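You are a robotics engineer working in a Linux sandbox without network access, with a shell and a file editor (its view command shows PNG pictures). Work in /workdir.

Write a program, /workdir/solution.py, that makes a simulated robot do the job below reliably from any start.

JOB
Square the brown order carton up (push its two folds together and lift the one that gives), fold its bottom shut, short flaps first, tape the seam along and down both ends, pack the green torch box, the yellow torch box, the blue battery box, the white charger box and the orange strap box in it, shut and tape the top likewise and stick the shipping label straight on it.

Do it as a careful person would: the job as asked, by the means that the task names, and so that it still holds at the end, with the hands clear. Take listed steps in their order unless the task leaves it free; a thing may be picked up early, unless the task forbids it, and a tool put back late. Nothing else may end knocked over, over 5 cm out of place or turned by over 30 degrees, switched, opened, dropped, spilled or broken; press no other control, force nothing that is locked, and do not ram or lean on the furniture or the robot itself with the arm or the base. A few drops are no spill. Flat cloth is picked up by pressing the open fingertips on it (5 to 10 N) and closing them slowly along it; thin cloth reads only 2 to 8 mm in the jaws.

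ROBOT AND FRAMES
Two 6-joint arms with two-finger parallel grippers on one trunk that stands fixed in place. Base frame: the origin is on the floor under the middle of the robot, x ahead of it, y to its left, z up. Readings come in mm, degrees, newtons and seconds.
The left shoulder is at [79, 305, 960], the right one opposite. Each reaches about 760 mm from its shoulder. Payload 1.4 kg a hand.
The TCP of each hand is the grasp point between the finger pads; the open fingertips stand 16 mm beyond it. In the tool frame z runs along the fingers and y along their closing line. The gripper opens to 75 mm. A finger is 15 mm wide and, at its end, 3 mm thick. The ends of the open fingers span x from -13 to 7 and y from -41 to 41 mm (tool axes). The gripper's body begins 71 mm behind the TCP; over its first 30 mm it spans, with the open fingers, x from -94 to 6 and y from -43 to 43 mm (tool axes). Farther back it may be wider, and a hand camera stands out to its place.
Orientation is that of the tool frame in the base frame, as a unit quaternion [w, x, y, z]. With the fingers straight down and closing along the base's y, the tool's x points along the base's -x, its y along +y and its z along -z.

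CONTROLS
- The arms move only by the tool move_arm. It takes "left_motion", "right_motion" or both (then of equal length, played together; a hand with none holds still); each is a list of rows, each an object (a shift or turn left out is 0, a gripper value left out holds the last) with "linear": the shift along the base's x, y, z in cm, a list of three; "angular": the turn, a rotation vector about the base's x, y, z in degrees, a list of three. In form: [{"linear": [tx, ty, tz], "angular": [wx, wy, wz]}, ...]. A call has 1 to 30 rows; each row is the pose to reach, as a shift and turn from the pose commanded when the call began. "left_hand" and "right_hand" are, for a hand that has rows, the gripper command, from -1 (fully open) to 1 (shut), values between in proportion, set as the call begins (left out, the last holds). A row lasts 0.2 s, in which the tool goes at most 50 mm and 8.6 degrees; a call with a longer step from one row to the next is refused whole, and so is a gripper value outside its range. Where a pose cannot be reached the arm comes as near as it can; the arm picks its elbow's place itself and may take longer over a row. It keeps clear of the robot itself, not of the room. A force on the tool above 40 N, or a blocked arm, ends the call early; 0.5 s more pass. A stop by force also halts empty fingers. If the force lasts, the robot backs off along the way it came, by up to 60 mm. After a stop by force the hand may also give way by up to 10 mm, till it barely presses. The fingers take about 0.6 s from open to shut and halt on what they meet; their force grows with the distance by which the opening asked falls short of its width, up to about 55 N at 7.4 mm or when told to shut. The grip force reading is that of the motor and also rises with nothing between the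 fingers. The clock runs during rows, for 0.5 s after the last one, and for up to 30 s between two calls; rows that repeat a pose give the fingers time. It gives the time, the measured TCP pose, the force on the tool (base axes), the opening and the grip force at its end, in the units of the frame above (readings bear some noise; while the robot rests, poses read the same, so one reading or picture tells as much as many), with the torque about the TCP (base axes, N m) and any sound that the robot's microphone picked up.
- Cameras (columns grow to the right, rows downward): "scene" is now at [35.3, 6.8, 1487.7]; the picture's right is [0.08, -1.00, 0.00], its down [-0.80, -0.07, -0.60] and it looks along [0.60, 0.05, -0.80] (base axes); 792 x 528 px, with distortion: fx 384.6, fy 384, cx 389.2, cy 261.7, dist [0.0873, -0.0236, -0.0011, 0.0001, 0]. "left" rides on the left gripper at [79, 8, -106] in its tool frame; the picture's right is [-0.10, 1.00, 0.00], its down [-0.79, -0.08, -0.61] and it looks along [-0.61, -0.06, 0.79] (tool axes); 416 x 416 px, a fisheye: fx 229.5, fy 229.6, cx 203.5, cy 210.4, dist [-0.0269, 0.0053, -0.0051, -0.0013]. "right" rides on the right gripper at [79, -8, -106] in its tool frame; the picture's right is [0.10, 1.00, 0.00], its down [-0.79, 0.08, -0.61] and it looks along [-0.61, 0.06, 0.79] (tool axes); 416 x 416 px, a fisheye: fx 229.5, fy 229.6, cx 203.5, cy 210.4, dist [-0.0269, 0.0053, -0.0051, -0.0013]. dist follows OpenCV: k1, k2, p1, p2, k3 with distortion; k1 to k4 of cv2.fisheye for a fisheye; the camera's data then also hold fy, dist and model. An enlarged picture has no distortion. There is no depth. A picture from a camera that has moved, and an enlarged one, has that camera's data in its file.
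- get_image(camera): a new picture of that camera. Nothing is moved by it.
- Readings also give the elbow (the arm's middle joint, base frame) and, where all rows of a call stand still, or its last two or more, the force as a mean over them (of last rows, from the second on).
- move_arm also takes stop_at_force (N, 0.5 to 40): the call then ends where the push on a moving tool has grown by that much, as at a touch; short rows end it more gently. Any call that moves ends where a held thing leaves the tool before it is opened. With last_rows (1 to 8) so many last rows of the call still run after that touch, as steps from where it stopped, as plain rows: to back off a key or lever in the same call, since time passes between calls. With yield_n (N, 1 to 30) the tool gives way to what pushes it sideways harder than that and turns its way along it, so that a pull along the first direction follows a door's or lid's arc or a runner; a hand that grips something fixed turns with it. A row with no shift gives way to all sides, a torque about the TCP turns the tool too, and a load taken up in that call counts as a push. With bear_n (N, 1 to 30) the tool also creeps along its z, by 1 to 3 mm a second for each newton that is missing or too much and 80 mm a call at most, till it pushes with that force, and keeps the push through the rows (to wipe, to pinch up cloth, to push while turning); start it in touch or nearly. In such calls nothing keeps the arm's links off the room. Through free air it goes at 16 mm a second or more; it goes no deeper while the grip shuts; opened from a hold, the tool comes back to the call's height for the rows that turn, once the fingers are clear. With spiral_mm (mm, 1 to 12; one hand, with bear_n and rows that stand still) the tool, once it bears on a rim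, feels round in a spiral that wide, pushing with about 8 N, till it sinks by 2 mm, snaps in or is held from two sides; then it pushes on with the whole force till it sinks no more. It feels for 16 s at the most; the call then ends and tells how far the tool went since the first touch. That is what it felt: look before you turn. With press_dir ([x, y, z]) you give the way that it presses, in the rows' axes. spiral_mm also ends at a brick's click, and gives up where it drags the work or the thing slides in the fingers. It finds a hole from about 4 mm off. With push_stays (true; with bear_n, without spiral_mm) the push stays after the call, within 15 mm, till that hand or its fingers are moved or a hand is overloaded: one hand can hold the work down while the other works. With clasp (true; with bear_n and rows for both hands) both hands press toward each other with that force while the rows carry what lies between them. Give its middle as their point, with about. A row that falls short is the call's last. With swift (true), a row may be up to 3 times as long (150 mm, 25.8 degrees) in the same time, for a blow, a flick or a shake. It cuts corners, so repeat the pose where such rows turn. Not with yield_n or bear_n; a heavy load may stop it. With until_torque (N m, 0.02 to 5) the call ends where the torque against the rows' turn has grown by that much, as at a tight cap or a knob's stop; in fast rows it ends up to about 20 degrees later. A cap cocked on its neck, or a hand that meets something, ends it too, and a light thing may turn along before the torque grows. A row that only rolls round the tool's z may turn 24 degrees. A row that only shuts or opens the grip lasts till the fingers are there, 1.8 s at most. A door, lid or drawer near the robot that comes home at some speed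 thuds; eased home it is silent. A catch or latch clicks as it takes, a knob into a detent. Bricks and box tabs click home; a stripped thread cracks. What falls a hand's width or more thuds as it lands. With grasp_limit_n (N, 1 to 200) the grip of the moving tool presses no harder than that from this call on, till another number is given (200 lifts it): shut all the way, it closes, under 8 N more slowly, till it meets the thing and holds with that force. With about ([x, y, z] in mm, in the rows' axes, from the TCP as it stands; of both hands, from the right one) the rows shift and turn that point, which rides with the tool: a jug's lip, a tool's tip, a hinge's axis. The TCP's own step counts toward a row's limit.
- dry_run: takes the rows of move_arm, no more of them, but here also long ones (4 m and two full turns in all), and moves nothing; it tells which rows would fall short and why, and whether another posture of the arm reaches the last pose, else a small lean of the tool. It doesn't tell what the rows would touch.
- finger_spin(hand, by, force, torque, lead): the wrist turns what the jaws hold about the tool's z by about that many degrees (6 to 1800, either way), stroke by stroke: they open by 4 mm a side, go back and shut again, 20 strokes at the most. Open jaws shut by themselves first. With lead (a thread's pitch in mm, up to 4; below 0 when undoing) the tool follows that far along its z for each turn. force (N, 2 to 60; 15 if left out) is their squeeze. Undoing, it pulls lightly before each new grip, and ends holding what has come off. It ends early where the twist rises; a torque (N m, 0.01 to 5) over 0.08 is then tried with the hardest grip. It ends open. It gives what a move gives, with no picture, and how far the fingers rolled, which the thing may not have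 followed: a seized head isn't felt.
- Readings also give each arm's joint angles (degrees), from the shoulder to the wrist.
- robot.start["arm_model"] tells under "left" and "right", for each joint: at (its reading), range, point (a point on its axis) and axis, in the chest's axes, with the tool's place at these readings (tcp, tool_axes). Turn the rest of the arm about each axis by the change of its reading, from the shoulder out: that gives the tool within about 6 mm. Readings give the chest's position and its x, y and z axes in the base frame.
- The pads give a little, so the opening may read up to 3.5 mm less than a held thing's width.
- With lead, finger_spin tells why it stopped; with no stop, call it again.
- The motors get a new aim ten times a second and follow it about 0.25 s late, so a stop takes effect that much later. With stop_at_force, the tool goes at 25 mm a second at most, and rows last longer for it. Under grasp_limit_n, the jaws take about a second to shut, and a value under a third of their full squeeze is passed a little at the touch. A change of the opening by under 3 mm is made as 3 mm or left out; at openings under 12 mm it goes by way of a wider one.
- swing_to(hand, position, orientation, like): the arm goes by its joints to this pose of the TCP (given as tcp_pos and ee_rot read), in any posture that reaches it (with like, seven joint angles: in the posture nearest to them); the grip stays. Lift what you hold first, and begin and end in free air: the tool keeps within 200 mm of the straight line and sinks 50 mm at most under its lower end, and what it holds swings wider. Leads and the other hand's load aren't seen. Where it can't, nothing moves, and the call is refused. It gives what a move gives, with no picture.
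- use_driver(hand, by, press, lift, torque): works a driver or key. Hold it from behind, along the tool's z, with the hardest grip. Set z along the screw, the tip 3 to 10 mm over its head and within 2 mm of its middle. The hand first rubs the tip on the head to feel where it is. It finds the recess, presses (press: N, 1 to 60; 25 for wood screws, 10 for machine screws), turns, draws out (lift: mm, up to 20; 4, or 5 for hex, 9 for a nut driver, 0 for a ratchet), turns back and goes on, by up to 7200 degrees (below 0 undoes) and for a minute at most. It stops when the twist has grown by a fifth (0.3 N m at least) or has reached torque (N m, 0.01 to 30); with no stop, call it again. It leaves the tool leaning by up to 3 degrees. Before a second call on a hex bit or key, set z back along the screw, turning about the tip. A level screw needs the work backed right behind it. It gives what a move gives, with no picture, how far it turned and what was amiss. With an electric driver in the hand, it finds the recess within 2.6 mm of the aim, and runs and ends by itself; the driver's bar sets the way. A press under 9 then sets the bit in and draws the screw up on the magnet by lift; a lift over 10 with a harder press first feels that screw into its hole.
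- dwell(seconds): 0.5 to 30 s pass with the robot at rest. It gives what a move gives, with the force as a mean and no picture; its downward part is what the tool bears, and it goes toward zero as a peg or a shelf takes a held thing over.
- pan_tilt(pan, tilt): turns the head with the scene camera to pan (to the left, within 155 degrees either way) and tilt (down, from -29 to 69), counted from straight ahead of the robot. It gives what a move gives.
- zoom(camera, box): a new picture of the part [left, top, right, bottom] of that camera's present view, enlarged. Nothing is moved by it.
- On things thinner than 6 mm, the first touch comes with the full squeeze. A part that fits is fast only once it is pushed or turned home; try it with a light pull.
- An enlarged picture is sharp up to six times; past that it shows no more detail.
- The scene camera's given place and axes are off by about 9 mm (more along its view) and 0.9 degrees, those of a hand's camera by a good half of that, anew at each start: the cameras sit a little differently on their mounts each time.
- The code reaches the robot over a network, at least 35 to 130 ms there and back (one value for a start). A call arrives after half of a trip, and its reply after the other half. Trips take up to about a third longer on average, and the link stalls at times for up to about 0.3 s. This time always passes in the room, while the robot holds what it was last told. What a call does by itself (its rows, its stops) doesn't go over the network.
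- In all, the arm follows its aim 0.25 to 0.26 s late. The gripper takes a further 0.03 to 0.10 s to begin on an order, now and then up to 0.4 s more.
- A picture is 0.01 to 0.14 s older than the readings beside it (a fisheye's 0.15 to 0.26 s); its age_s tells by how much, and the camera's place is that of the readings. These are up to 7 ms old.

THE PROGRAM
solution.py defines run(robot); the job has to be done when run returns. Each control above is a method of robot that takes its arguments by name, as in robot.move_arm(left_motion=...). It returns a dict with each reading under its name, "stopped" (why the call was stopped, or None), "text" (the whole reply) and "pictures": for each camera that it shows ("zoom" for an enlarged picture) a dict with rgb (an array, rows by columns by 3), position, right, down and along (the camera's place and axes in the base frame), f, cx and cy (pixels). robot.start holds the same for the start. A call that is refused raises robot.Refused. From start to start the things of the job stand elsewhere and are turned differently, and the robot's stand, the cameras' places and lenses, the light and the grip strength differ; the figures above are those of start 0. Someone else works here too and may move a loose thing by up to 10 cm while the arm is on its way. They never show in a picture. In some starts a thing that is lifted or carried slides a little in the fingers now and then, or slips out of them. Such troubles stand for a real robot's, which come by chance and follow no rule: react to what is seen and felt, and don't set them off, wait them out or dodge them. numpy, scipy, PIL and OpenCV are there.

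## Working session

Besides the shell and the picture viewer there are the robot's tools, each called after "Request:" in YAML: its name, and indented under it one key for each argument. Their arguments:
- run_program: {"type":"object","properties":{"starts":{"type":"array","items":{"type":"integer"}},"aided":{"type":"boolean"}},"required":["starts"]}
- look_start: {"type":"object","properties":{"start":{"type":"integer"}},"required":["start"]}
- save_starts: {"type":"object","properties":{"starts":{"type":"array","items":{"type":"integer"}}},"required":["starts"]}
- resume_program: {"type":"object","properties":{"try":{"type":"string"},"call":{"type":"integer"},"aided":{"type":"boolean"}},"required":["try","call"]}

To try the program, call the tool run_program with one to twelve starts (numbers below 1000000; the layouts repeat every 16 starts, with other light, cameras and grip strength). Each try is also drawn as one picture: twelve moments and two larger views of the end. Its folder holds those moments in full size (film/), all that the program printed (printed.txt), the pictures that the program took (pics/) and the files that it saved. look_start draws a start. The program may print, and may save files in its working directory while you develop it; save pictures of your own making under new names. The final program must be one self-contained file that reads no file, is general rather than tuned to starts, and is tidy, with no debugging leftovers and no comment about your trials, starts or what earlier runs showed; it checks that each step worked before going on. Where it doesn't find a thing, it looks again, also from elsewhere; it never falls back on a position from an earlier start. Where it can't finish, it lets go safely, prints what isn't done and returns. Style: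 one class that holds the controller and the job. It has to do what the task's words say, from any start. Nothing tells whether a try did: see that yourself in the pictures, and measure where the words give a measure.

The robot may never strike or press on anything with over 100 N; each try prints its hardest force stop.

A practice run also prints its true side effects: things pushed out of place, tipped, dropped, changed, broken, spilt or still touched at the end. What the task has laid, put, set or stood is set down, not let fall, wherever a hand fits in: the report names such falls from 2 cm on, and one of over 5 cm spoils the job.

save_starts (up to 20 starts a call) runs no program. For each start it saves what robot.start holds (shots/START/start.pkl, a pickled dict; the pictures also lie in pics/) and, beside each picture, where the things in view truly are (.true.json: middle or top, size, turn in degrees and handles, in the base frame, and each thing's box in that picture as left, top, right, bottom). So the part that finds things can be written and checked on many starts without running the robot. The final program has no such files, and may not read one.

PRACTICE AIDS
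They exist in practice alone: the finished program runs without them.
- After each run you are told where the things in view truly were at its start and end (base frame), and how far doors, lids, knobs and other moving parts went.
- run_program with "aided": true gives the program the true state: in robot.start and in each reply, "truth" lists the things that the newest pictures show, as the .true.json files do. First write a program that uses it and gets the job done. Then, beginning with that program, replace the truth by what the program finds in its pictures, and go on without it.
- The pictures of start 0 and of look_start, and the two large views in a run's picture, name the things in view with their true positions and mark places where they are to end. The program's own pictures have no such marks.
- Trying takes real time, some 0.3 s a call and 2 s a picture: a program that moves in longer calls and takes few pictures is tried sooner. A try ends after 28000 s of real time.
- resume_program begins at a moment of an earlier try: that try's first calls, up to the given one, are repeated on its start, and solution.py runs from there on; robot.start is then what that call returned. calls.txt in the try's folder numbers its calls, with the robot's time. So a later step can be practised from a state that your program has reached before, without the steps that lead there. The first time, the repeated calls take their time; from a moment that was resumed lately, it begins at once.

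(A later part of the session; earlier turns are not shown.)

```bash
cd /workdir; cat src/c_sight.py src/d_carton.py
```

```text
    # ------------------------------------------------------------ seeing

    def unhidden(self, view):
        """Per pixel: 0 where an arm or what it holds is in the way, else 1."""
        clear = np.ones(view['rgb'].shape[:2], np.float32)
        for hand in HANDS:
            beads = self.beads(hand, solve(hand, self.tool(hand))[0], self.width(hand))
            depths = (beads[:, :3] - view['position']) @ view['along']
            beads, depths = beads[depths > 60], depths[depths > 60]
            for pixel, radius in zip(project(view, beads[:, :3]), view['f'] * (1.15 * beads[:, 3] + 11) / depths):
                cv2.circle(clear, tuple(int(value) for value in pixel.clip(-9000, 9000)), int(radius), 0, -1)
        return clear

    def overview(self):
        """The head's whole view, with its colours worked out and what lies beyond the table masked."""
        view = remounted(self.call('get_image', camera='scene')['pictures']['scene'], self.mount)
        if self.tint is None:
            self.tint = table_tint(view)
        values, unhidden = chroma(view), self.unhidden(view)
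        light = table_light(values, self.tint, unhidden)
        self.head = dict(view, size=view['rgb'].shape[1::-1], rgb=None, lights=np.dstack([values[..., 2], light]))
        tiles = corners(solid(pose(), (x, y, TABLE), (130, 200, 0)) for x in range(215, 1020, 130) for y in range(-700, 701, 200))
        return dict(view, tones=tones(values, self.tint, light), unhidden=unhidden * (outline(view, tiles) > 0), print=3)

    def close_up(self, point, radius):
        """An enlarged view from the head of what lies within radius of a point, matched to the overview's exposure."""
        size = np.array(self.head['size'])
        half = radius * self.head['f'] / np.dot(point - self.head['position'], self.head['along'])
        half = np.clip(half, size[1] / 12, size[1] / 2) * size / size[1]
        middle = np.clip(project(self.head, point), half, size - half)
        left, top, right, bottom = box = [int(value) for value in (*(middle - half), *(middle + half))]
        view = halved(remounted(self.call('zoom', camera='scene', box=box)['pictures']['zoom'], self.mount))
        values, unhidden = chroma(view), self.unhidden(view)
        before, light = np.moveaxis(cv2.resize(self.head['lights'][top:bottom, left:right], unhidden.shape[::-1]), -1, 0)
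        exposure = np.median((values[..., 2] - before)[unhidden >= unhidden.max()])
        strokes = 3 if view['f'] < 600 else 5  # pixels across printed strokes
        return dict(view, tones=tones(values, self.tint, light + exposure), unhidden=unhidden, print=strokes)

    def calibrate(self):
        views = []
        for pan, tilt in ((-45, 66), (-30, 35), (30, 35), (45, 66), (0, 68), (0, 53)):
            self.call('pan_tilt', pan=pan, tilt=tilt)
            views.append(self.call('get_image', camera='scene')['pictures']['scene'])
        self.mount = mounting_error(views)

    def search(self, view, scores, model, height, yaws, joined=5):
        """The places (x, y, yaw) at which a model fits patches of its colour, the best first."""
        def cover(place):
            return covered(view, scores, model(*place))

        def fit(place):
            return agreement(view, scores, model(*place))

        def centred(point, yaw):
            moments = cv2.moments(outline(view, sum(model(*point[:2], yaw)[::2], [])) * view['unhidden'])
            middle = on_plane(view, vec(moments['m10'], moments['m01']) / (moments['m00'] + 1), height)
            return vec(*(2 * point - middle)[:2], yaw)

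        points = patches(view, scores[0], height, joined)
        behind, beside, _ = apply(inverse(self.poses['card']), points).T
        groups = [sorted((centred(point, yaw) for yaw in yaws), key=cover)[-4:] for point in points[(behind < 0) | (abs(beside) > 260)]]
        found = [max((fitted(view, scores, model, trial, (12, 12, 8), rounds=1) for trial in group), key=cover)
                 for group in sorted(groups, key=lambda group: fit(group[-1]))[-5:]]
        return sorted((place for place in found if fit(place) > 0), key=fit, reverse=True)

    def locate(self, name, scoring, model, height, radius, yaws, guess=None, joined=5, good=0.6, around=None):
        """A thing's place (x, y, yaw) and a view of it. It is sought at guess, around a point, all over, then with the head turned."""
        def guesses():
            if guess is not None:
                yield guess
            for point in (guess, around):
                if point is not None:
                    view = self.close_up(vec(*point[:2], height), radius + 170)
                    yield from self.search(view, scoring(view), model, height, yaws, joined)[:2]
            for pan in (0, 30, -30):
                if pan:
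                    self.call('pan_tilt', pan=pan, tilt=50)
                view = self.overview()
                if pan:
                    self.call('pan_tilt', pan=0, tilt=53)
                    self.overview()
                yield from self.search(view, scoring(view), model, height, yaws, joined)[:3]

        for trial in guesses():
            near = self.close_up(vec(*trial[:2], height), radius)
            scores = scoring(near)
            if trial is guess and in_sight(near, model(*guess)) < 0.25 and covered(near, scores[:1], model(*guess)) > -20:
                return guess, near
            turns = (0, 180) if len(scores) > 1 else (0,)
            place = max((fitted(near, scores, model, trial + (0, 0, turn), (8, 8, 4)) for turn in turns),
                        key=lambda place: covered(near, scores, model(*place)))
            if agreement(near, scores, model(*place)) > good:
                return place, near
        raise RuntimeError(f'the {name} is not to be seen')

    def known_place(self, name):
        return vec(*self.poses[name][:2, 3], heading(self.poses[name])) if name in self.poses else None

    def body(self, place=None, shear=None):
        """Frame at the middle of the carton's walls, with z toward its upper (or near) end."""
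        place = self.place if place is None else place
        if self.lying:
            rise = CARD + WIDTH / 2 * np.sin(np.radians(self.shear if shear is None else shear))
            return level(*place, TABLE + rise) @ pose(R=rot(Y, -90))
        return level(*place, TABLE + DEPTH / 2 + (FLAP if self.lower == OPEN else CARD / 2))

    def carton_at(self, place=None, shear=None, upper=None):
        return carton_solids(self.body(place, shear), self.shear if shear is None else shear,
                             self.upper if upper is None else upper, self.lower)

    def set_carton(self, place=None, **state):
        self.place = self.place if place is None else np.array(place, float)
        vars(self).update(state)
        self.solids['carton'] = self.carton_at()

    def see_carton(self):
        """The carton's place, and the angle between its walls as long as that can change."""
        def model(x, y, yaw, shear=self.shear):
            return [corners(self.carton_at((x, y, yaw), shear))]

        def scoring(view):
            flaps = corners([solid(self.rim(), (15, 0, 55), (WIDTH + 50, LENGTH + 50, 110))]) if self.upper == HALF_SHUT else []
            goods = corners([solid(self.rim(), (0, 0, -35), (WIDTH, LENGTH - 40, 0))]) if self.packed and self.upper != SHUT else []
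            score = likeness(view, 'brown') * (outline(view, flaps) == 0)
            score = np.where(outline(view, corners(self.solids['card'])) > 0, score.clip(-1, 0), score)
            return [np.where(outline(view, goods) > 0, score.clip(0), score)]

        (x, y, yaw), view = self.locate('carton', scoring, model, self.body((0, 0, 0))[2, 3], 260, range(-45, 46, 15), self.place,
                                        good=0.3 if self.upper == HALF_SHUT else 0.55)
        place = vec(x, y, wrap(yaw, 180))
        if self.shear > 45 and self.upper == self.lower == OPEN:
            *place, self.shear = fitted(view, scoring(view), model, vec(*place, self.shear), (5, 5, 2, 4))
        self.set_carton(place)
        return view

    def see_tube(self):
        """The lying carton's place and the angle between its walls."""
        view = self.close_up(vec(*self.place[:2], TABLE + 70), 290)
        scores = [likeness(view, 'brown')]

        def model(x, y, yaw, shear):
            return [corners(self.carton_at((x, y, yaw), np.clip(shear, 2, 135)))]

        x, y, _ = next(iter(patches(view, scores[0], TABLE + 70, 5)), (*self.place[:2], 0))
        found = [fitted(view, scores, model, vec(x, y, self.place[2], shear), (12, 12, 5, 12)) for shear in (5, 50, 90)]
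        best = max(found, key=lambda parameters: agreement(view, scores, model(*parameters)))
        self.set_carton(best[:3], shear=float(np.clip(best[3], 2, 135)))
        if agreement(view, scores, model(*best)) < 0.6:
            self.see_carton()

    def see_gun(self):
        place, _ = self.locate('tape gun', coloured('red'), lambda *place: [gun_red_parts(level(*place, GUN_HEIGHT))], GUN_HEIGHT + 20,
                            190, range(0, 360, 15), self.known_place('gun'), joined=25)
        self.set_gun(level(*place, GUN_HEIGHT))

    def set_gun(self, G):
        self.poses['gun'], self.solids['gun'] = G, gun_solids(G)

    def see_label(self):
        def model(*place):
            return [corners([solid(level(*place, LABEL_HEIGHT), (0, 0, 0), (*LABEL_SIZE, 0))])]

        (x, y, yaw), _ = self.locate('label', coloured('white'), model, LABEL_HEIGHT, 110, range(-45, 46, 15), self.known_place('label'))
        label = self.poses['label'] = level(x, y, wrap(yaw, 180), LABEL_HEIGHT)
        self.solids['feeder'] = [solid(label, (26, 0, -38), (114, 116, 76)), solid(label, (0, 0, 0), (*LABEL_SIZE, 2))]

    def resting(self, colour, x, y, yaw):
        """The pose of a box at a place on its board, or beside it."""
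        outside = max((max(np.abs(apply(inverse(T), (x, y, 0))[:2]) - half[:2]) for T, half in self.solids.get('order board', [])), default=-99)
        return level(x, y, yaw, np.interp(outside, (-10, 20), (BOARD_TOP, TABLE)) + GOODS[colour][2] / 2)

    def box_model(self, colour):
        return lambda *place: box_layers(self.resting(colour, *place), np.array(GOODS[colour]), self.head['position'])

    def see_box(self, colour):
        length, _, height = GOODS[colour]
        others = [self.poses[name][:3, 3] for name in GOODS if name in self.solids]
        place, view = self.locate(colour + ' box', lambda view: box_scores(view, colour), self.box_model(colour), BOARD_TOP + height / 2,
                                  length / 2 + 50, range(0, 360, 20), self.known_place(colour), good=0.45, around=others[-1] if others else None)
        self.set_box(colour, self.resting(colour, *place))
        return view

    def box_has_moved(self, colour, before):
        """Whether a box, of which the hand may now hide a part, fits its known place worse than in an earlier view."""
        layers = self.box_model(colour)(*self.known_place(colour))
        now = self.close_up(self.poses[colour][:3, 3], GOODS[colour][0] / 2 + 50)
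        fits = [agreement(view, [score * now['unhidden'] for score in box_scores(view, colour)], layers) for view in (before, now)]
        return fits[1] < fits[0] - 0.25

    def set_box(self, colour, B):
        self.poses[colour], self.solids[colour] = B, [solid(B, (0, 0, 0), GOODS[colour])]

    def see_card(self):
        def model(*place):
            return [corners([sign_solid(level(*place))])]

        view = self.overview()
        white = [cv2.morphologyEx(likeness(view, 'white'), cv2.MORPH_CLOSE, np.ones((25, 25))) * view['unhidden']]
        trial = max((vec(x, y, 0) for x in range(500, 900, 40) for y in range(-200, 350, 50)), key=lambda place: covered(view, white, model(*place)))
        self.poses['card'] = level(*fitted(view, white, model, trial, (20, 20, 4)))
        self.solids['card'] = [sign_solid(self.poses['card'])]

    def see_scale(self):
        """Correct the head camera's place along its view by the known size of the flat carton."""
        def model(x, y, yaw, nearer):
            return [[part - nearer * view['along'] * (0, 0, 1) for part in corners(self.carton_at((x, y, yaw)))]]

        view = self.see_carton()
        nearer = fitted(view, [likeness(view, 'brown')], model, vec(*self.place, -OUTLINE_GAIN), (3, 3, 1, 8))[3]
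        self.mount[2] += np.clip(nearer + OUTLINE_GAIN, -20, 20)
        self.overview()
        self.see_carton()

    def see_boards(self):
        """The two boards, each of which lies under some of the things."""
        goods = np.mean([self.poses[colour][:2, 3] for colour in GOODS], 0)
        tools = (self.poses['label'][:2, 3] + 2 * self.poses['gun'][:2, 3]) / 3
        for name, size, middle, yaw in (('order board', (210, 320, 8), goods, heading(self.poses['green'])),
                                        ('tools board', (340, 270, 8), tools, heading(self.poses['label']))):
            def model(*place, size=size):
                return [corners([solid(level(*place), (0, 0, 4), size)])]

            near = self.close_up(vec(*middle, TABLE), 260)
            self.poses[name] = level(*fitted(near, [likeness(near, 'slate')], model, vec(*middle, yaw), (25, 25, 4)))
            self.solids[name] = [solid(self.poses[name], (0, 0, 4), size)]

    def survey(self):
        self.travel(PARKED, PARKED, grip={'left': 0, 'right': 0})
        self.calibrate()
        self.see_card()
        self.see_scale()
        self.see_gun()
        self.poses['gun home'] = self.poses['gun']
        self.see_label()
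        for colour in GOODS:
            self.see_box(colour)
        self.see_boards()

    # ------------------------------------------------------------ squaring the carton

    def lane(self):
        """The range of y between the two boards."""
        right, left = (np.vstack(corners(self.solids[name]))[:, 1] for name in ('tools board', 'order board'))
        return right.max(), left.min()

    def at_folds(self, base, shear, force, leans, lift=0.0, apart=0.0):
        """Both hands squeezing the folds of the lying carton. base is the middle of the wall it lies on."""
        R = base[:3, :3]
        left_tip = apply(base, (0, LENGTH / 2 + 4 + apart, lift))
        fold = apply(base, vec(0, -LENGTH / 2 - 2 - apart, 4) + rot(X, -shear) @ (0, -WIDTH, 0))
        squeeze = force * unit(apply(base, (0, LENGTH / 2, 4)) - fold)
        ahead = np.interp(np.hypot(fold[0] - 60, fold[1] + 300) + 0.5 * (fold[2] - TABLE), (480, 610), (20, 44))
        left, right = (R @ rot(X, -lean) @ rot(Y, -tilt) @ DOWN for lean, tilt in zip(leans, (20, ahead)))
        overlap = np.interp(shear, (2, 8, 22, 45), (3, 9, 9, 13))
        planted = -Z * min(force, 2.5) * (lift == 0)
        return {'left': loaded('left', at_tip(left_tip, left, x=6), (planted - squeeze * (1, 1, 0.3), left_tip)),
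                'right': loaded('right', pose(fold + right @ (-2, -5, overlap - 16), right), (squeeze + 0.6 * Z * (shear > 3), fold))}

    def base_frame(self):
        return level(*self.place) @ pose((0, WIDTH / 2 * np.cos(np.radians(self.shear)), 0))

    def reach_for(self, goals, see, grip):
        """Travel to the poses that goals() gives, and look again there, until the carton is where they expect it."""
        for _ in range(4):
            before = self.place
            self.travel(**goals(), grip=grip)
            see()
            if np.linalg.norm((self.place - before) * (1, 1, 2.5)) < 15:
                return
        raise RuntimeError('the carton does not stay put')

    def pop(self):
        """Push the folds of the flat carton together, lifting the right one, until it gives. Returns the table's felt heights."""
        def start(height):
            pair = self.at_folds(self.base_frame(), 2, 0, (6, -4), apart=12)
            return {hand: shifted(pair[hand], Z * height) for hand in HANDS}

        self.reach_for(lambda: start(70), self.see_carton, grip={'left': 0, 'right': 0})
        base = self.base_frame()
        felt = self.feel_down(start(0))

        def squeeze(*stages):
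            pairs = [self.at_folds(base, *stage) for stage in stages]
            self.go_both([{hand: shifted(pair[hand], felt[hand]) for hand in HANDS} for pair in pairs], step=8, rest=2)
            return np.linalg.norm(apply(self.tool('left'), (0, 0, 16)) - apply(self.tool('right'), (0, 0, 10)))

        squeeze((2, 0, (6, -4), 2, 12), (2, 3, (8, -6), 2), (2, 8, (8, -6)))
        flat = squeeze((8, 8, (8, -8)), (22, 8, (8, 0)), (22, 8, (8, 18)))
        for force in (19, 23, 26):
            squeeze((22, 10, (8, 18)), (22, force, (8, 18)), (22, force, (8, 18)))
            if squeeze((24, 9, (8, 18)), (42, 6, (8, 14))) < flat - 12:
                return felt
        squeeze((22, 4, (8, 0)), (3, 4, (8, -6)), (3, 0, (8, -6), 4, 10))
        self.go_both([start(70)])
        raise RuntimeError('the carton did not open')

    def square_up(self):
        """Open the carton and fold it past square for a while, so that it springs back to square."""
        self.see_tube()
        if self.shear > 85:
            return
        if self.shear < 15:
            self.set_carton(shear=2.0)
            felt = self.pop()
            shear = 45.0
        else:
            felt, shear = dict.fromkeys(HANDS, 0 * Z), self.shear
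        base = self.base_frame()

        def held(base, shear, force, lift=12.0, apart=0.0):
            leans = np.interp(shear, (45, 78, 100, 125), (8, 26, 46, 60)), np.interp(shear, (55, 125), (12, 20))
            pair = self.at_folds(base, shear, force, leans, lift, apart)
            return {hand: shifted(pair[hand], felt[hand]) for hand in HANDS}

        if self.shear >= 15:
            self.travel(**{hand: shifted(T, 30 * Z) for hand, T in held(base, self.shear, 0, apart=25).items()}, grip={'left': 0, 'right': 0})
            self.go_both([held(base, self.shear, 0, apart=15)], step=12)
        right, left = self.lane()
        goal = level(410, max(right + 145, left - 330), 0)
        self.go_both([held(blend(base, goal, share), shear + (78 - shear) * share, 4.5) for share in np.linspace(0, 1, 5)]
                     + [held(goal, shear, 4) for shear in (90, 102, 115, 127)], step=10, rest=2)
        self.call('dwell', seconds=10)
        self.go_both([held(goal, shear, 0) for shear in (110, 95, 82)] + [held(goal, 78, 0, lift=70, apart=45)], step=15)
        self.set_carton((*goal[:2, 3], 0), shear=90.0)
        self.see_tube()
        if self.shear < 85:
            raise RuntimeError('the carton is not square')

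    # ------------------------------------------------------------ moving the carton

    def clasped(self, middle, yaw, pitch, force, apart=0.0):
        """Both hands pressing the outer face of an open finger on the carton's end walls."""
        W, pair = pose(middle, rot(Z, yaw) @ rot(Y, pitch)), {}
        for hand, side in SIDE.items():
            tip = vec(0, side * (LENGTH / 2 + 2 + apart), 0)
            R = frame(rot(Z, -25 * side) @ X, -Z)
            T = W @ at_tip(tip, R, x=1, y=-side * (FULL_OPENING / 2 + 3))
            pair[hand] = loaded(hand, T, (0.6 * Z * (force > 0) - side * force * W[:3, 1], apply(W, tip)))
        return pair

    def balance_point(self):
        return apply(self.body(), Z * 15 * ((self.lower == SHUT) - (self.upper == SHUT)))

    def clasp_way(self, goal, turn, pitch, heavy=False):
        """Arguments of clasped along the way that takes the carton to goal, turning it forward by a right angle or not at all."""
        start, force = self.balance_point(), 10 if heavy else 6
        end = vec(*goal[:2], start[2])
        top = start[2] + (0 if heavy else 12)
        if turn:
            reaches = [DEPTH / 2 + (2 if flaps == SHUT else FLAP) for flaps in (self.upper, self.lower)]
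            offset = (start - self.body()[:3, 3]) @ self.body()[:3, 2]
            top = TABLE + 14 + np.hypot(reaches[1] + offset, WIDTH / 2 + CARD)
            end[2] = TABLE + (reaches[1] + offset if self.lying else WIDTH / 2 + CARD)
        yaw = self.place[2]
        way = [(start + 15 * Z, yaw, pitch, 0, 28), (start, yaw, pitch, 0, 8), (start, yaw, pitch, force)]
        way += [(vec(*start[:2], max(top, start[2])), yaw, pitch, force)]
        way += [(vec(*(start + (end - start) * min(1, share * 2))[:2], max(top, start[2])), yaw + (goal[2] - yaw) * min(1, share * 2),
                 pitch + 90 * turn * share, force) for share in np.linspace(0, 1, 7)[1:]]
        pitch += 90 * turn
        return way + [(end - 2 * Z, goal[2], pitch, force), (end - 2 * Z, goal[2], pitch, 0, 6), (end + 10 * Z, goal[2], pitch, 0, 28)]

    def best_clasp(self, goals, turn, heavy=False):
        """The roomiest way to one of the goals: its room, the goal and the hands' pitch."""
        obstacles, options = self.obstacles('carton'), []
        for goal, pitch in itertools.product(goals, (15, 20, 25, 30, 35) if turn else (30, 45, 60, 75, 90)):
            pairs = [self.clasped(*stage) for stage in self.clasp_way(goal, turn, pitch, heavy)]
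            room = min(self.room(hand, np.array([pair[hand] for pair in pairs]), obstacles, FULL_OPENING).min() for hand in HANDS)
            options.append((min(room, 35) - 0.05 * abs(pitch - (25 if turn else 55)), goal, pitch))
        return max(options, key=lambda option: option[0])

    def carry_carton(self, goals, turn=False, heavy=False):
        plan = {}

        def approach():
            room, plan['goal'], plan['pitch'] = self.best_clasp(goals, turn, heavy)
            if room < -4:
                raise RuntimeError('the hands have no room to take the carton')
            return self.clasped(*self.clasp_way(plan['goal'], turn, plan['pitch'], heavy)[0])

        self.reach_for(approach, self.see_carton, grip=dict.fromkeys(HANDS, FULL_OPENING))
        pairs = [self.clasped(*stage) for stage in self.clasp_way(plan['goal'], turn, plan['pitch'], heavy)]
        self.go_both(pairs[1:3], step=9, rest=2)
        self.go_both(pairs[3:-2], step=12, turn=5, rest=2)
        self.go_both(pairs[-2:], step=9, grip=dict.fromkeys(HANDS, FULL_OPENING))
        if turn:
            if not self.lying:
                self.upper, self.lower = self.lower, self.upper
            self.lying = not self.lying
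        self.set_carton(plan['goal'])
        self.see_carton()

    def slide_carton(self, goal, heavy=False, slack=12):
        """Bring the carton to a place, unless it is there already."""
        for _ in range(3):
            if np.linalg.norm((self.place - goal) * (1, 1, 3)) < slack:
                return
            self.carry_carton([goal], heavy=heavy)
            slack = max(slack, 25)

    def turn_carton(self, prefer_y=0.0):
        """Tip the carton forward, away from the robot, by a right angle."""
        right, left = self.lane()
        middle = (right + left) / 2
        goals = [(x, y, 0) for x in (385, 400) for y in {np.clip(prefer_y, right + 150, left - 150), middle}]
        if self.best_clasp(goals, True)[0] < 10:
            self.slide_carton((420, middle, 0))
        self.carry_carton(goals, turn=True)
```

```bash
cd /workdir; cat src/e_tape.py src/f_pack.py src/z_end.py
```

```text
    # ------------------------------------------------------------ the tape gun

    def holding(self, G, *pushes):
        """The right hand's command that has the gun at G, bearing its weight and pushing as given."""
        return loaded('right', G @ self.gun_grip, (GUN_WEIGHT * Z, apply(G, GUN_CENTROID)), *pushes)

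    def take_gun(self, slant=None):
        grip = handle_grip(slant)
        for _ in range(4):
            self.see_gun()
            G = self.poses['gun']
            self.travel(right=shifted(G @ grip, 85 * Z), grip={'right': 60})
            self.see_gun()
            if rows_between(G, self.poses['gun'], 9, 5) > 1:
                continue
            if self.descend('right', G @ grip, 40 * Z) < 9:
                self.grip('right', 0, rest=5)
                if 17 < self.width('right') < 29:
                    self.gun_grip = inverse(G) @ self.tool('right')
                    self.load['right'] = placed(inverse(self.gun_grip), GUN_BEADS)
                    del self.solids['gun']
                    self.go(right=self.holding(shifted(G, 70 * Z)), step=15)
                    return
            self.grip('right', 60)
            self.go(right=shifted(G @ grip, 85 * Z))
            self.park('right')
        raise RuntimeError('the tape gun could not be taken')

    def lay_gun(self, G):
        self.travel(right=self.holding(shifted(G, 60 * Z)), step=28)
        self.go(right=[self.holding(shifted(G, 12 * Z)), shifted(G @ self.gun_grip, -2 * Z)], step=10, rest=3)
        self.load['right'] = None
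        self.grip('right', 60)
        self.set_gun(G)
        self.go(right=shifted(self.aim['right'], 85 * Z))

    def ready_place(self):
        """Where the gun lies crosswise on its board, so that the hand can take it either way round."""
        def merit(G):
            raised = shifted(G, 70 * Z)
            holds = [handle_grip(slant) for slant in (None, HIGH_SLANT, LOW_SLANT)]
            grips = [shifted(G @ hold, height * Z) for hold in holds for height in (0, 85)]
            grips += [loaded('right', raised @ hold, (GUN_WEIGHT * Z, raised[:3, 3])) for hold in holds]
            apart = gap_to_solids(placed(shifted(G, 30 * Z), GUN_BEADS), self.solids['feeder'])
            return min(self.room('right', np.array(grips), self.solids['feeder'], 60).min(), 1.5 * apart)

        places = [self.poses['tools board'] @ level(x, y, yaw, GUN_HEIGHT - TABLE)
                  for y, yaw, x in itertools.product((-60, -45, -30, -75), (-90, -100, -80, -110, -70), (-85, -100, -70))]
        return max(places, key=lambda G: min(merit(G), 25))

    def lay_gun_ready(self):
        self.take_gun()
        self.lay_gun(self.ready_place())
        self.park('right')
        self.see_gun()

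    # ------------------------------------------------------------ taping

    def rolling(self, top, y, z, attitude, force=(0, 0)):
        """The right hand's command that has the roller at (y, z) in the seam's plane, pushing along y and z."""
        G = top @ gun_on_seam(y, z, *attitude)
        return self.holding(G, (top[:3, :3] @ vec(0, *force), apply(G, ROLLER)))

    def plan_far_end(self, top):
        """The gun's attitude for the left end wall, and a pose in which the left hand pins the carton meanwhile."""
        obstacles, middle = self.obstacles('carton'), vec(60, 13, -4, -45, 5, 37, -5, 25)
        spread = vec(4, 5, 3, 18, 30, 12, 20, 35)

        def pin(x, y, tilt, azimuth, roll):
            return at_tip(apply(top, (x, y, 0)), rot(Z, azimuth) @ rot(Y, -tilt) @ rot(Z, roll) @ DOWN)

        def cost(change):
            values = middle + spread * change
            stages = ((110, 12, (0, -5)), (150, 10, (0, 0)), (150, -22, (0, 0)), (142, -22, (-5, 0)), (142, -60, (-5, 0)))
            right, right_margin = solve('right', np.array([self.rolling(top, y, z, values[:3], force) for y, z, force in stages]))
            T = pin(*values[3:])
            left, left_margin = solve('left', np.array([shifted(T, 30 * Z), loaded('left', T, (-8 * Z, T[:3, 3]))]))
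            right, left = self.beads('right', right), self.beads('left', left, 0)
            rooms = [gap_to_beads(right, left.reshape(-1, 4)).min() - 10, 4 * right_margin.min(), 4 * left_margin.min(),
                     2 * gap_to_solids(right[:, UPPER_BEADS:], obstacles).min(),
                     3 * gap_to_solids(right[:, UPPER_BEADS:-len(GUN_BEADS)], [solid(top, (0, 0, -100), (WIDTH, LENGTH, 200))]).min(),
                     3 * (left[0, :, 2] - left[0, :, 3] - top[2, 3] - 15)[np.linalg.norm(left[0, :, :2] - top[:2, 3], axis=1) < 170].min()]
            return (np.clip(40 - np.array(rooms), 0, None) ** 2).sum() + 12 * change @ change

        best = minimize(cost, np.zeros(8), method='Nelder-Mead',
                        options=dict(initial_simplex=np.vstack([np.zeros(8), np.eye(8)]), maxfev=350)).x
        values = middle + spread * best
        return values[:3], pin(*values[3:])

    def rips(self, action):
        """How many lengths of tape were heard to come off the roll during an action."""
        self.sounds = []
        action()
        return self.sounds.count('rip')

    def tape_seam(self):
        """Up the right end, along the seam and down the left end. It begins with the left hand holding the flaps."""
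        self.take_gun(HIGH_SLANT if self.lower == OPEN else LOW_SLANT)
        self.see_carton()
        top = shifted(self.rim(), CARD / 2 * Z)
        attitude, pin = self.plan_far_end(top)
        end = LENGTH / 2 + CARD + ROLLER_RADIUS

        def roll(*stages, step=8):
            self.go(right=[self.rolling(top, *stage) for stage in stages], step=step, turn=4, rest=2)

        upright = (-10, 0, 0 if self.lower == OPEN else 5)
        self.travel(right=self.rolling(top, -end - 50, -50, upright), step=28)
        self.sounds = []
        roll((-end, -53, upright), (-end, -53, upright, (6, 0)))
        roll((-end, -23, upright, (6, 0)), (-end, -3, upright, (6, 0)), (-137, 7, upright, (4, -1)), (-127, 12, upright, (3, -2)))
        roll((-115, 12, (-8, 0, 0), (2, -4)), (-90, 12, (-5, 0, 0), (2, -6)), (-50, 12, (0, 0, 0), (2, -7)), (25, 12, (0, 0, 0), (0, -7)))

        T = self.tool('left')
        self.go(left=[T, shifted(T, (0, 10, 25)), shifted(T, (0, 60, 55))], step=14, grip={'left': 46})
        self.travel(left=ALOFT, grip={'left': 0})
        roll((70, 12, 0.35 * attitude, (0, -6)), (110, 12, attitude, (0, -5)))
        self.travel(left=shifted(pin, 30 * Z))
        self.go(left=[pin, loaded('left', pin, (-8 * Z, pin[:3, 3]))], step=8, rest=2)
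        roll((138, 12, attitude, (0, -4)), (150, 10, attitude, (0, -1)), (152, -5, attitude), (148, -22, attitude))
        roll((142, -22, attitude, (-5, 0)))
        roll((142, -62, attitude, (-5, 0)))
        roll((end + 15, -55, attitude))
        self.go(left=[pin, shifted(pin, 30 * Z)], step=12, grip={'left': 6})
        self.travel(left=ALOFT)
        roll((end + 25, -20, attitude), (end + 25, 35, attitude), (end - 40, 55, 0.6 * attitude), (0, 40, 0.1 * attitude), step=20)
        self.lay_gun(self.poses['gun'])
        self.park()

    def close_end(self):
        self.slide_carton(self.work_place(), heavy=self.lower != OPEN)
        self.fold_flaps()
        self.tape_seam()

    # ------------------------------------------------------------ packing

    def plan_grip(self, colour, B, offset, obstacles):
        """The most upright way to take a box at B: the tool's pose, its lean along the box and its opening. None if there is none."""
        size = GOODS[colour]
        opening = min(FULL_OPENING, size[1] + 26)
        tilts = np.linspace(-1, 1, 9) * (20 if colour in TORCHES else 12)
        options = sorted(itertools.product((0, 180), (0, -7, 7, -14, 14), tilts), key=lambda option: abs(option[1]) + abs(option[2]))
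        grips = np.array([B @ pose(R=rot(Z, flip)) @ box_grip(size, offset, lean, tilt) for flip, lean, tilt in options])
        rooms = [self.room('left', poses, obstacles, opening) + 6 for poses in (grips, grips @ pose(-55 * Z))]
        margins = [solve('left', poses)[1] for poses in (shifted(grips, -15 * Z), shifted(grips, 25 * Z) @ pose(-45 * Z))]
        for wanted in (4, 1):
            for T, (_, lean, _), room in zip(grips, options, np.min(rooms + margins, 0)):
                if room > wanted:
                    return T, lean, opening
        return None

    def shift_to_reach(self, colour, offset):
        B = self.poses[colour]
        inward = unit((LEFT_SHOULDER - B[:3, 3]) * (1, 1, 0))
        distances = (distance for distance in range(0, 150, 10) if self.plan_grip(colour, shifted(B, distance * inward), offset, []))
        return (next(distances, 150) + (15 if colour in TORCHES else 35)) * inward

    def make_way(self, colour, shift):
        """Draw nearer the boxes that a box's shift would leave no room for a finger beside."""
        B, distance = self.poses[colour], np.linalg.norm(shift)
        shares = np.linspace(0, 1, int(distance / 4) + 2)
        swept = placed(shifted(B, shares[:, None] * shift), box_beads(GOODS[colour]))
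        for other in TORCHES if colour in TORCHES else SMALL_GOODS:
            if other in self.solids and (self.poses[other] - B)[:3, 3] @ shift > 25 * distance:
                tight = gap_to_solids(swept, self.solids[other], floor=0) < 22
                if tight[:-2].any():
                    self.draw_nearer(other, (1.1 - shares[tight.argmax()]) * shift)

    def draw_nearer(self, colour, shift):
        """Hook the shut fingers behind a box and slide it toward the robot. A box out of their reach is drawn a little by its top."""
        self.make_way(colour, shift)
        self.see_box(colour)
        B, size, outward = self.poses[colour], np.array(GOODS[colour]), -unit(shift)
        edge = np.min(size[:2] / 2 / (np.abs(outward @ B[:3, :2]) + 1e-6))
        obstacles, options = self.obstacles(colour, 'order board'), []
        for beyond, slant, side in itertools.product((9, 5, 0, -5), range(20, 72, 4), (1, -1)):
            tip = B[:3, 3] + (edge + beyond) * outward + (size[2] / 2 - max(0, beyond) / 2) * Z
            T = at_tip(tip, frame(outward * np.tan(np.radians(slant)) - Z, side * np.cross(Z, outward)))
            room = self.room('left', np.array([T, shifted(T, 30 * Z), shifted(T, shift / 3)]), obstacles, 0).min()
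            options.append((min(room, 6) + beyond - 0.1 * slant - 99 * (room < -3), beyond, T, tip))
        merit, beyond, T, tip = max(options, key=lambda option: option[0])
        if merit < -50:
            raise RuntimeError(f'the {colour} box is out of reach')
        if beyond < 5:
            shift = -outward * min(np.linalg.norm(shift), size[1] * 0.6)
        self.travel(left=shifted(T, 30 * Z), grip={'left': 0})
        self.go(left=[T, loaded('left', T, (-3.5 * Z, tip))], step=10, rest=2)
        self.go(left=[loaded('left', shifted(T, share * shift), (-3.5 * Z - 2.5 * outward, tip + share * shift)) for share in (0, 1)], step=10)
        self.go(left=[shifted(T, shift + 5 * outward + height * Z) for height in (0, 50)], step=20)
        self.set_box(colour, shifted(B, shift))
        self.park('left')
        self.see_box(colour)

    def close_on(self, colour, T):
        """Bring the open jaws down round a box and shut them. The height of a small box's grip is felt from what it lies on."""
        size, up = GOODS[colour], -T[:3, 2]
        if colour in TORCHES:
            if self.descend('left', T, 45 * up) > 16:
                return False
        else:
            rise = size[2] - 11 - self.opening['left'] / 2 * abs(T[2, 1])
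            higher = self.descend('left', shifted(T, -rise * up), (rise + 35) * up, beyond=12)
            self.go(left=shifted(T, (higher + 2) * up), step=8, rest=2)
        self.grip('left', 0, rest=8, grasp_limit_n=BOX_SQUEEZE)
        return self.width('left') > min(size) - 6

    def take_box(self, colour, offset):
        """Returns the tool's lean along the box."""
        size, misses = GOODS[colour], 0
        for _ in range(10):
            view = self.see_box(colour)
            B = self.poses[colour]
            plan = self.plan_grip(colour, B, offset, self.obstacles(colour, 'order board', *(SMALL_GOODS if colour in TORCHES else ())))
            if plan is None:
                self.draw_nearer(colour, self.shift_to_reach(colour, offset))
                continue
            T, lean, opening = plan
            T = shifted(T, (0, 9, -9)[misses % 3] * B[:3, 1])
            self.travel(left=T @ pose(-55 * Z), grip={'left': opening})
            if self.box_has_moved(colour, view):
                self.park('left')
                continue
            if self.close_on(colour, T):
                self.load['left'] = placed(inverse(box_grip(size, offset, lean)), box_beads(size))
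                del self.solids[colour]
                self.go(left=[shifted(T, 15 * Z), shifted(T, 25 * Z) @ pose(-45 * Z)], step=15)
                return lean
            misses += 1
            self.grip('left', opening)
            self.go(left=T @ pose(-55 * Z))
            self.park('left')
        raise RuntimeError(f'the {colour} box could not be taken')

    def floor(self):
        """Frame in the middle of the upright carton's floor, with x along the carton and y toward the robot."""
        return level(*self.place, TABLE + 2 * CARD + 0.5) @ pose(R=rot(Z, 90))

    def entry(self, T):
        """The way down between the flaps, in the middle of the carton, toward the tool's pose T."""
        floor = self.floor()
        middle = shifted(T, -0.7 * floor[:3, 1] * (floor[:3, 1] @ (T - floor)[:3, 3]) - T[2, 3] * Z)
        return [within_reach('left', shifted(middle, height * Z), -floor[:3, 0]) for height in (1000, 960, 920, 885)]

    def roomiest(self, poses):
        """Of the left tool's poses in the carton, the one that keeps the hand and wrist farthest from the flaps."""
        beads = self.beads('left', solve('left', np.array(poses))[0], 45)[:, UPPER_BEADS:]
        high = np.flatnonzero(beads[0, :, 2] > TABLE + DEPTH)
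        return poses[gap_to_solids(beads[:, high], self.carton_at()).argmax()]

    def set_in(self, T, beyond, gap):
        """Set the left hand's box down in the carton with the tool at about T, and open the jaws by gap."""
        way, across = self.entry(T), self.floor()[:3, 1]
        self.travel(left=way[0], step=30)
        self.go(left=way[1:], step=20, rest=0)
        for shift in (0, 8, -8, 16, -16):
            if self.descend('left', shifted(T, shift * across), 72 * Z, beyond) < 12 + beyond:
                self.go(left=shifted(self.aim['left'], -0.6 * min(self.lag('left')[2] + 3, 0) * Z), step=8)
                self.load['left'] = None
                self.grip('left', self.width('left') + gap)
                if self.width('left') < self.opening['left'] - 1.2:
                    self.grip('left', self.width('left') - 2)
                return
        raise RuntimeError('something is in the way in the carton')

    def push_to_wall(self, side):
        """Feel the top of the torch box just set in, and push it to its wall. Returns the frame of the lane beside it."""
        def fingers(y, z):
            return floor @ at_tip(vec(5, side * y, z), rot(X, -7 * (side < 0)) @ frame(-Z, X))

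        floor, (_, width, height) = self.floor(), GOODS['green']
        outward = side * floor[:3, 1]
        self.go(left=shifted(self.aim['left'], 55 * Z), step=15, rest=0)
        self.grip('left', 0, rest=2)
        higher = self.descend('left', fingers(35, height), 28 * Z, beyond=12)
        if abs(higher) > 18:
            raise RuntimeError('the torch box does not lie flat in the carton')
        floor = shifted(floor, higher * Z)
        self.go(left=fingers(35, height + 20), step=15, rest=0)
        for y in (-8, 0, -16, 8):
            if self.descend('left', fingers(y, height - 22), 42 * Z) < 13:
                self.go(left=shifted(self.aim['left'], (40 - y) * outward), step=6, rest=2)
                face = outward @ (apply(self.tool('left'), (0, 0, 12)) - floor[:3, 3]) + 4
                self.go(left=shifted(self.aim['left'], -20 * outward), step=10, rest=0)
                return shifted(floor, outward * (face - (WIDTH - CARD) / 2 + width))
        raise RuntimeError('the torch boxes lie askew')

    def pack_box(self, colour):
        """The torch boxes go along the walls, blue and white in the lane between them, and orange on top of blue."""
        size, lane = GOODS[colour], None
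        side = 1 if colour in ('yellow', 'white') else -1
        lean = self.take_box(colour, 0 if colour in TORCHES else 18 * side)
        self.see_carton()
        if colour in TORCHES:
            hold = box_grip(size, 0, lean, -7 * (side < 0))
            self.set_in(self.roomiest([self.floor() @ pose((x, 35 * side, size[2] / 2)) @ hold for x in range(-25, 26, 5)]), 12, 12)
            self.packed.append(colour)
            lane = self.push_to_wall(side)
        else:
            # The fingers thicken upward, so they stop short of the floor in order not to wedge in the lane.
            height = {'blue': 36, 'white': 41, 'orange': 53}[colour]
            tcp = self.floor() @ self.middle_lane @ pose((23 * side, 0, height))
            self.set_in(self.roomiest([tcp @ pose(R=rot(Y, lean) @ frame(-Z, X)) for lean in range(-12, 13, 2)]), 0, 5)
            self.packed.append(colour)
        self.go(left=shifted(self.aim['left'], 55 * Z), step=15, rest=2)
        if self.lag('left')[2] > 14:
            self.grip('left', max(0, self.width('left') - 6))
        self.go(left=self.entry(self.aim['left'])[::-1], step=25)
        self.park('left')
        self.see_carton()
        if lane is not None:
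            self.middle_lane = inverse(self.floor()) @ lane

    def pack(self):
        for colour in GOODS:
            if colour not in self.packed:
                self.pack_box(colour)
        self.grip('left', 40, rest=1, grasp_limit_n=200)

    def steps(self):
        return [('find the things', self.survey),
                ('lay the tape gun ready', self.lay_gun_ready),
                ('square the carton up', self.square_up),
                ('stand it bottom up', self.turn_carton),
                ('bring it within reach', lambda: self.slide_carton(self.work_place())),
                ('fold the bottom shut', self.fold_flaps),
                ('tape the bottom', self.tape_seam),
                ('tip it over', self.turn_carton),
                ('stand it upright', lambda: self.turn_carton(70)),
                ('pack the boxes', self.pack),
                ('bring it within reach', lambda: self.slide_carton(self.work_place(), heavy=True)),
                ('spread the long flaps', self.spread_flaps),
                ('fold the top shut', self.fold_flaps),
                ('tape the top', self.tape_seam)]

    def work(self):
        for name, step in self.steps():
            step()


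def run(robot):
    CartonPacker(robot).work()
```

```bash
cd /workdir; cat dev/build.py dev/lg.sh; ls dev; cat dev/harness.py 2>/dev/null | head -150; ls runs | tail -8
```

```text
import sys,glob,base64,os
# usage: build.py [final] | [exp=dev/x.py] [from=run:call] [until=step]
def source(): return ''.join(open(f).read() for f in sorted(glob.glob('/workdir/src/*.py')))
if __name__=='__main__':
    a=dict(x.split('=') if '=' in x else (x,1) for x in sys.argv[1:]); s=source()
    if 'final' not in a:
        st=None
        if 'from' in a:
            r,c=a['from'].split(':'); st=base64.b64encode(open(glob.glob('/workdir/runs/%s*/state_%s.pkl'%(r,c))[0],'rb').read()).decode()
        s=s[:s.index('def run(robot)')]+'STATE=%r\nUNTIL=%r\nBEGIN=%r\nVERBOSE=%r\nKEEP=%r\nPEEK=%r\n'%(st,a.get('until'),a.get('begin'),int(a.get('v',0)),'keep' in a,a.get('peek'))+open('/workdir/dev/harness.py').read()
        if 'exp' in a: s+='\n'+open(a['exp']).read()
    compile(s,'solution','exec'); open('/workdir/solution.py','w').write(s)
#!/bin/bash
# usage: lg.sh run [egrep pattern] [width]
grep -vE "^#[0-9]+ (zoom|get_image)" /workdir/runs/$1*/log.txt | grep -E "${2:-.}" | sed -E "s/<(main|go):[0-9]+//; s/ g \[.*//; s/(kw|lw|rw) [-0-9.]+ ?//g; s/array\(//; s/  +/ /g" | cut -c1-${3:-210}
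all.py
build.py
cards.json
common.py
ctl.py
e1.py
e10.py
e11.py
e12.py
e13.py
e14.py
e15.py
e16.py
e17.py
e18.py
e19.py
e2.py
e20.py
e21.py
e22.py
e23.py
e24.py
e25.py
e26.py
e27.py
e28.py
e29.py
e2b.py
e2c.py
e3.py
e30.py
e31.py
e32.py
e33.py
e34.py
e35.py
e36.py
e3b.py
e4.py
e40.py
e41.py
e42.py
e5.py
e6.py
e7.py
e7b.py
e8.py
e9.py
e9b.py
e9c.py
ed.py
geo.py
harness.py
kin.py
layouts.py
lg.sh
mk.py
off.py
sheet.py
util.py
import pickle, base64, time, traceback, sys
np.set_printoptions(precision=1, suppress=True, linewidth=220)
class Dev(CartonPacker):
    def __init__(s, robot):
        super().__init__(robot); s.calls=0; s.truth={}; s.done=0; s.log=open('log.txt','w')
        if STATE: vars(s).update(pickle.loads(base64.b64decode(STATE)))
        else: s.note(robot.start)
        if isinstance(s.tint,dict): s.tint=s.tint['scene']; s.fresh=True
    def say(s,*a,loud=False):
        print('#%d'%s.calls,*a,file=s.log,flush=True)
        if loud or VERBOSE: print('#%d'%s.calls,*a)
    def save(s):
        d={k:v for k,v in vars(s).items() if k not in('robot','log')}; d['reading']={k:v for k,v in s.reading.items() if k not in('pictures','truth','arm_model','text')}
        pickle.dump(d,open('state_%d.pkl'%s.calls,'wb'))
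    def note(s,r):
        for t in r.get('truth') or []: s.truth[t['name'].replace('brown order ','')]=dict(t,call=s.calls)
    def where(s):
        f=sys._getframe(2); names=[]
        while f:
            if f.f_code.co_name not in('call','play','go','go_both','wrapped','work','run','<module>','<lambda>') and f.f_globals is globals(): names.append('%s:%d'%(f.f_code.co_name,f.f_lineno))
            f=f.f_back
        return '<'.join(names[:2])
    def call(s,control,**k):
        s.save(); s.calls+=1; r=super().call(control,**k); s.note(r)
        extra=[l for l in r['text'].split('\n') if not l.startswith(('clock','left_','right_','chest','head','stops so far','left joints','right joints')) and control=='move_arm']
        if extra: s.say('!',s.where(),extra,loud='heard' not in extra[0])
        if control in('zoom','get_image'): print('#%d'%s.calls,control,s.where(),s.brief(),file=s.log,flush=True)
        return r
    def brief(s):
        t={n:v for n,v in s.truth.items() if v['call']==s.calls}; c=t.get('carton')
        return (c and (c['centre'],c['yaw'],c['tilt'])), ' '.join('%s %g'%(''.join(w[0] if w!='back' else 'k' for w in n.split()[1:]),v['now']) for n,v in sorted(t.items()) if 'now' in v)
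    def play(s,rows,grip=None,**k):
        w=s.where(); super().play(rows,grip,**k)
        for h in rows: print('#%d'%s.calls,w,h[0],'p',s.tool(h)[:3,3],'lag',s.lag(h),'F',np.array(s.reading[h+'_ft_force']),'w',s.width(h),'q',solve(h,s.tool(h))[0].round().astype(int),file=s.log,flush=True)
        if any(w.startswith(k+':') or k=='fold_long_flap' and k in w for k in (PEEK or '').split(',') if k): s.peek(w)
    def peek(s,tag):
        # practice only: one more picture, to log the truth
        if not PEEK: return
        P=s.body()[:3,3]+Z*60; s.close_up(P,330); t=s.truth; g=t.get('red tape gun'); o=[]
        if s.load['right'] is not None and g and g['call']==s.calls and s.gun_grip is not None:
            G=s.tool('right')@inverse(s.gun_grip); o=['gun err',G[:3,3]-g['centre'],'roller',apply(inverse(s.rim()),apply(G,ROLLER)),g['yaw'],g['tilt']]
        s.say('peek',tag,s.brief(),*o,s.sounds.count('rip'),s.box_truth())
    def box_truth(s):
        b=s.true_body(); o=[]
        for k in GOODS:
            t=[v for n,v in s.truth.items() if n.startswith(k) and 'size' in v]
            if t and t[0]['call']==s.calls:
                p=np.array(t[0]['centre'])
                if s.load['left'] is not None and np.linalg.norm(p-s.tool('left')[:3,3])<70: o.append('%s HELD %s'%(k[0],apply(inverse(s.tool('left')),p)))
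                if b and np.abs(p-b[0])[:2].max()<125: o.append('%s %s y%d t%d'%(k[0],p-b[0]*(1,1,0),wrap(t[0]['yaw']-b[1]-90,180),t[0]['tilt']))
        return ' '.join(o)
    def true_body(s):
        t=s.truth; w=[t.get('carton %s wall'%n) for n in('left','right')]
        if all(w) and all(x['call']==s.calls for x in w):
            d=np.subtract(w[0]['centre'],w[1]['centre']); return np.mean([x['centre'] for x in w],0),np.degrees(np.arctan2(-d[0],d[1])),w[0]['now']
        c=t.get('carton')
        if c and c['call']==s.calls and not s.lying and s.shear>88:
            yaw=wrap(c['yaw']+90,180); u=rot(Z,yaw)@X; p=np.array(c['centre']); return p-u*91.5*np.sign(u@(p-s.body()[:3,3])),yaw,0
    def compare(s,name,args):
        key={'see_gun':('gun','red tape gun'),'see_label':('label','shipping label'),'see_box':(args and args[0],)*2}.get(name)
        if key:
            t=[v for n,v in s.truth.items() if n.startswith(key[1]) and 'size' in v]; P=s.poses[key[0]]
            if t: s.say(name,key[0],P[:3,3],'err',P[:3,3]-t[0]['centre'],'%.1f'%wrap(heading(P)-t[0]['yaw'],90),loud=t[0]['call']==s.calls and np.linalg.norm(P[:3,3]-t[0]['centre'])>5)
        elif name in('see_carton','see_tube'):
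            b=s.true_body(); s.say(name,s.place,'%.1f'%s.shear,b and ('err',s.body()[:3,3]-b[0],round(float(wrap(s.place[2]-b[1],180)),1),b[2]))
        elif name=='see_boards':
            t=s.truth.get('order board'); P=s.poses['order board']; B=s.poses['tools board']
            s.say('order',t and (P[:2,3]-t['centre'][:2],round(wrap(heading(P)-t['yaw'],180),1)),'tools',B[:2,3],round(heading(B),1),'label in board',apply(inverse(B),s.poses['label'][:3,3]),'card','card' in s.solids and s.solids['card'][0][0][:3,3])
    def steps(s):
        all_=super().steps()
        def wrap_step(i,name,step):
            def go():
                s.done=i; s.say('STEP',i,name,'t=%.0f'%s.reading['clock']); step(); s.done=i+1; s.save()
            return name,go
        first=int(BEGIN) if BEGIN else s.done
        return [wrap_step(i,*x) for i,x in enumerate(all_) if first<=i<(int(UNTIL) if UNTIL else 99)]
def _moved(s,k,v):
    r=CartonPacker.box_has_moved(s,k,v); s.say('moved?',k,r,loud=r); return r
Dev.box_has_moved=_moved
def _hook(name):
    def wrapped(s,*a,**k):
        r=getattr(CartonPacker,name)(s,*a,**k); s.compare(name,a); return r
    setattr(Dev,name,wrapped)
for _n in dir(CartonPacker):
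    if _n.startswith('see_'): _hook(_n)
def main(c): c.work()
def run(robot):
    c=Dev(robot)
    try:
        if vars(c).pop('fresh',0): c.overview()
        main(c)
    except Exception as e: c.say('FAILED',repr(e),'<'.join('%s:%d'%(f.name,f.lineno) for f in traceback.extract_tb(e.__traceback__)[:-7:-1]),loud=True)
    c.save(); c.say('END step %d t=%.0f cpu=%.0f'%(c.done,c.reading['clock'],time.process_time()),loud=True)
    if not KEEP: robot.get_image(camera='scene'); robot.pan_tilt(pan=150,tilt=-29)
084_start9
085_start9
086_start9
087_start9
088_start9
089_start9
090_start9
091_start9
```

```bash
cd /workdir; dev/lg.sh 091 . 230 | tail -60; ls runs/091*/pics | tail -30
```

```text
#337 STEP 12 fold the top shut t=626
#338 travel:730<reach_for:1000 l p [348.3 173.1 899.2] lag [-0.7 -0.9 0.6] F [ 0.8 -0.4 0.1] w 64.3 q [ -3 -1 154 -21 24 -38]
#339 travel:730<reach_for:1000 r p [ 392.6 -179.8 898.4] lag [ 0.2 0.6 -1.6] F [ 0.6 -0.2 0.8] w 0.0 q [ -2 21 112 49 25 -93]
#340 see_carton [445.9 2.7 1.4] 90.0 ('err', [ 3.4, -0.3, 0. ]), 0.3, 89.6)
#341 fold_flaps:1229 l p [349.4 101.3 881.3] lag [ -6.3 0.6 -12.5] F [-2.5 2.9 4.5] w 64.3 q [ 10 12 145 -24 22 -39]
#341 fold_flaps:1229 r p [ 389.4 -103.6 885.3] lag [-7.3 10.4 -4.3] F [ 0.4 -4.1 3.1] w 0.0 q [ 16 16 116 28 41 -64]
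#342 fold_flaps:1230 l p [362. 92.5 844.9] lag [-17.9 6.2 -23.7] F [0.5 0.5 5.2] w 64.3 q [ 12 22 146 -38 26 -36]
#342 fold_flaps:1230 r p [486. -86.5 850.4] lag [-11.9 -8.7 -22.4] F [-0.9 -0.5 5.2] w 0.0 q [ 16 37 93 29 45 -65]
#343 fold_flaps:1233 l p [401.6 86.1 867.1] lag [ 4. 11.1 -45.6] F [-8.2 0.2 13.6] w 47.3 q [ 8 38 115 -1 21 40]
#344 see_carton [446.2 2.3 1.1] 90.0 ('err', [ 3.7, -0.7, 0. ]), -0.0, 89.6)
#345 fold_flaps:1239 r p [568. -59.8 914. ] lag [-0.6 2.2 0.5] F [1.2 0.7 0.1] w 0.0 q [ 13 46 72 24 32 -47]
#346 push:1188<fold_long_flap:1196 r p [508.2 -58.4 909.3] lag [-31.9 7.8 -7.6] F [ 4.4 -1.3 1.3] w 0.0 q [ 16 39 80 34 37 -52]
#347 see_carton [446.3 2.6 0.9] 90.0 ('err', [ 4.3, -0.4, 0. ]), -0.0, 89.6)
#348 push:1188<fold_long_flap:1196 r p [502. -55.5 907.2] lag [-52.2 0.3 -28.4] F [ 5.8 -0.4 3.7] w 0.0 q [ 19 37 79 40 47 -60]
#349 see_carton [446.4 2.4 0.9] 90.0 ('err', [ 4.4, -0.6, 0. ]), -0.0, 89.6)
#350 push:1188<fold_long_flap:1196 r p [501.6 -54.3 906.1] lag [-62.3 -1.2 -33.6] F [ 5.7 -2. 5.3] w 0.0 q [ 20 37 78 40 48 -61]
#351 see_carton [446.4 2.5 0.9] 90.0 ('err', [ 4.4, -0.5, 0. ]), -0.0, 89.6)
#352 push:1188<fold_long_flap:1196 r p [501.2 -54.1 906.2] lag [-69.7 -1.1 -35.1] F [ 7.5 -1.5 6.8] w 0.0 q [ 20 37 78 41 49 -61]
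#353 see_carton [446.4 2.1 0.8] 90.0 ('err', [ 4.4, -0.9, 0. ]), -0.1, 89.6)
#354 push:1188<fold_long_flap:1196 r p [500.8 -54.1 906.1] lag [-76.7 -1.4 -35.8] F [ 7.1 -2. 4.6] w 0.0 q [ 20 37 78 41 49 -62]
#355 see_carton [446.4 2.1 0.8] 90.0 ('err', [ 4.4, -0.9, 0. ]), -0.1, 89.6)
#356 push:1188<fold_long_flap:1196 r p [500.3 -53.9 906. ] lag [-83.6 -1.6 -36.4] F [ 9.1 -3.2 5.8] w 0.0 q [ 20 37 78 41 49 -62]
#357 see_carton [446.4 2.1 0.8] 90.0 ('err', [ 4.4, -0.9, 0. ]), -0.1, 89.6)
#358 push:1188<fold_long_flap:1196 r p [499.5 -53.8 906.1] lag [-90.4 -1.7 -37.1] F [ 9.8 -2.1 6.8] w 0.0 q [ 20 37 78 41 49 -62]
#359 see_carton [446.4 1.8 0.9] 90.0 ('err', [ 4.4, -1.2, 0. ]), -0.0, 89.6)
#360 ! push:1188<fold_long_flap:1196 ['stopped in row 3 (right hand): the arm was blocked; the commanded pose is now the measured one']
#360 FAILED RuntimeError('stopped in row 3 (right hand): the arm was blocked; the commanded pose is now the measured one') play:612<play:1629<push:1188<fold_long_flap:1196<fold_flaps:1240
#360 END step 12 t=661 cpu=3
392_zoom.json
392_zoom.png
395_zoom.json
395_zoom.png
399_zoom.json
399_zoom.png
402_zoom.json
402_zoom.png
404_zoom.json
404_zoom.png
406_zoom.json
406_zoom.png
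408_zoom.json
408_zoom.png
410_zoom.json
410_zoom.png
412_zoom.json
412_zoom.png
415_zoom.json
415_zoom.png
```

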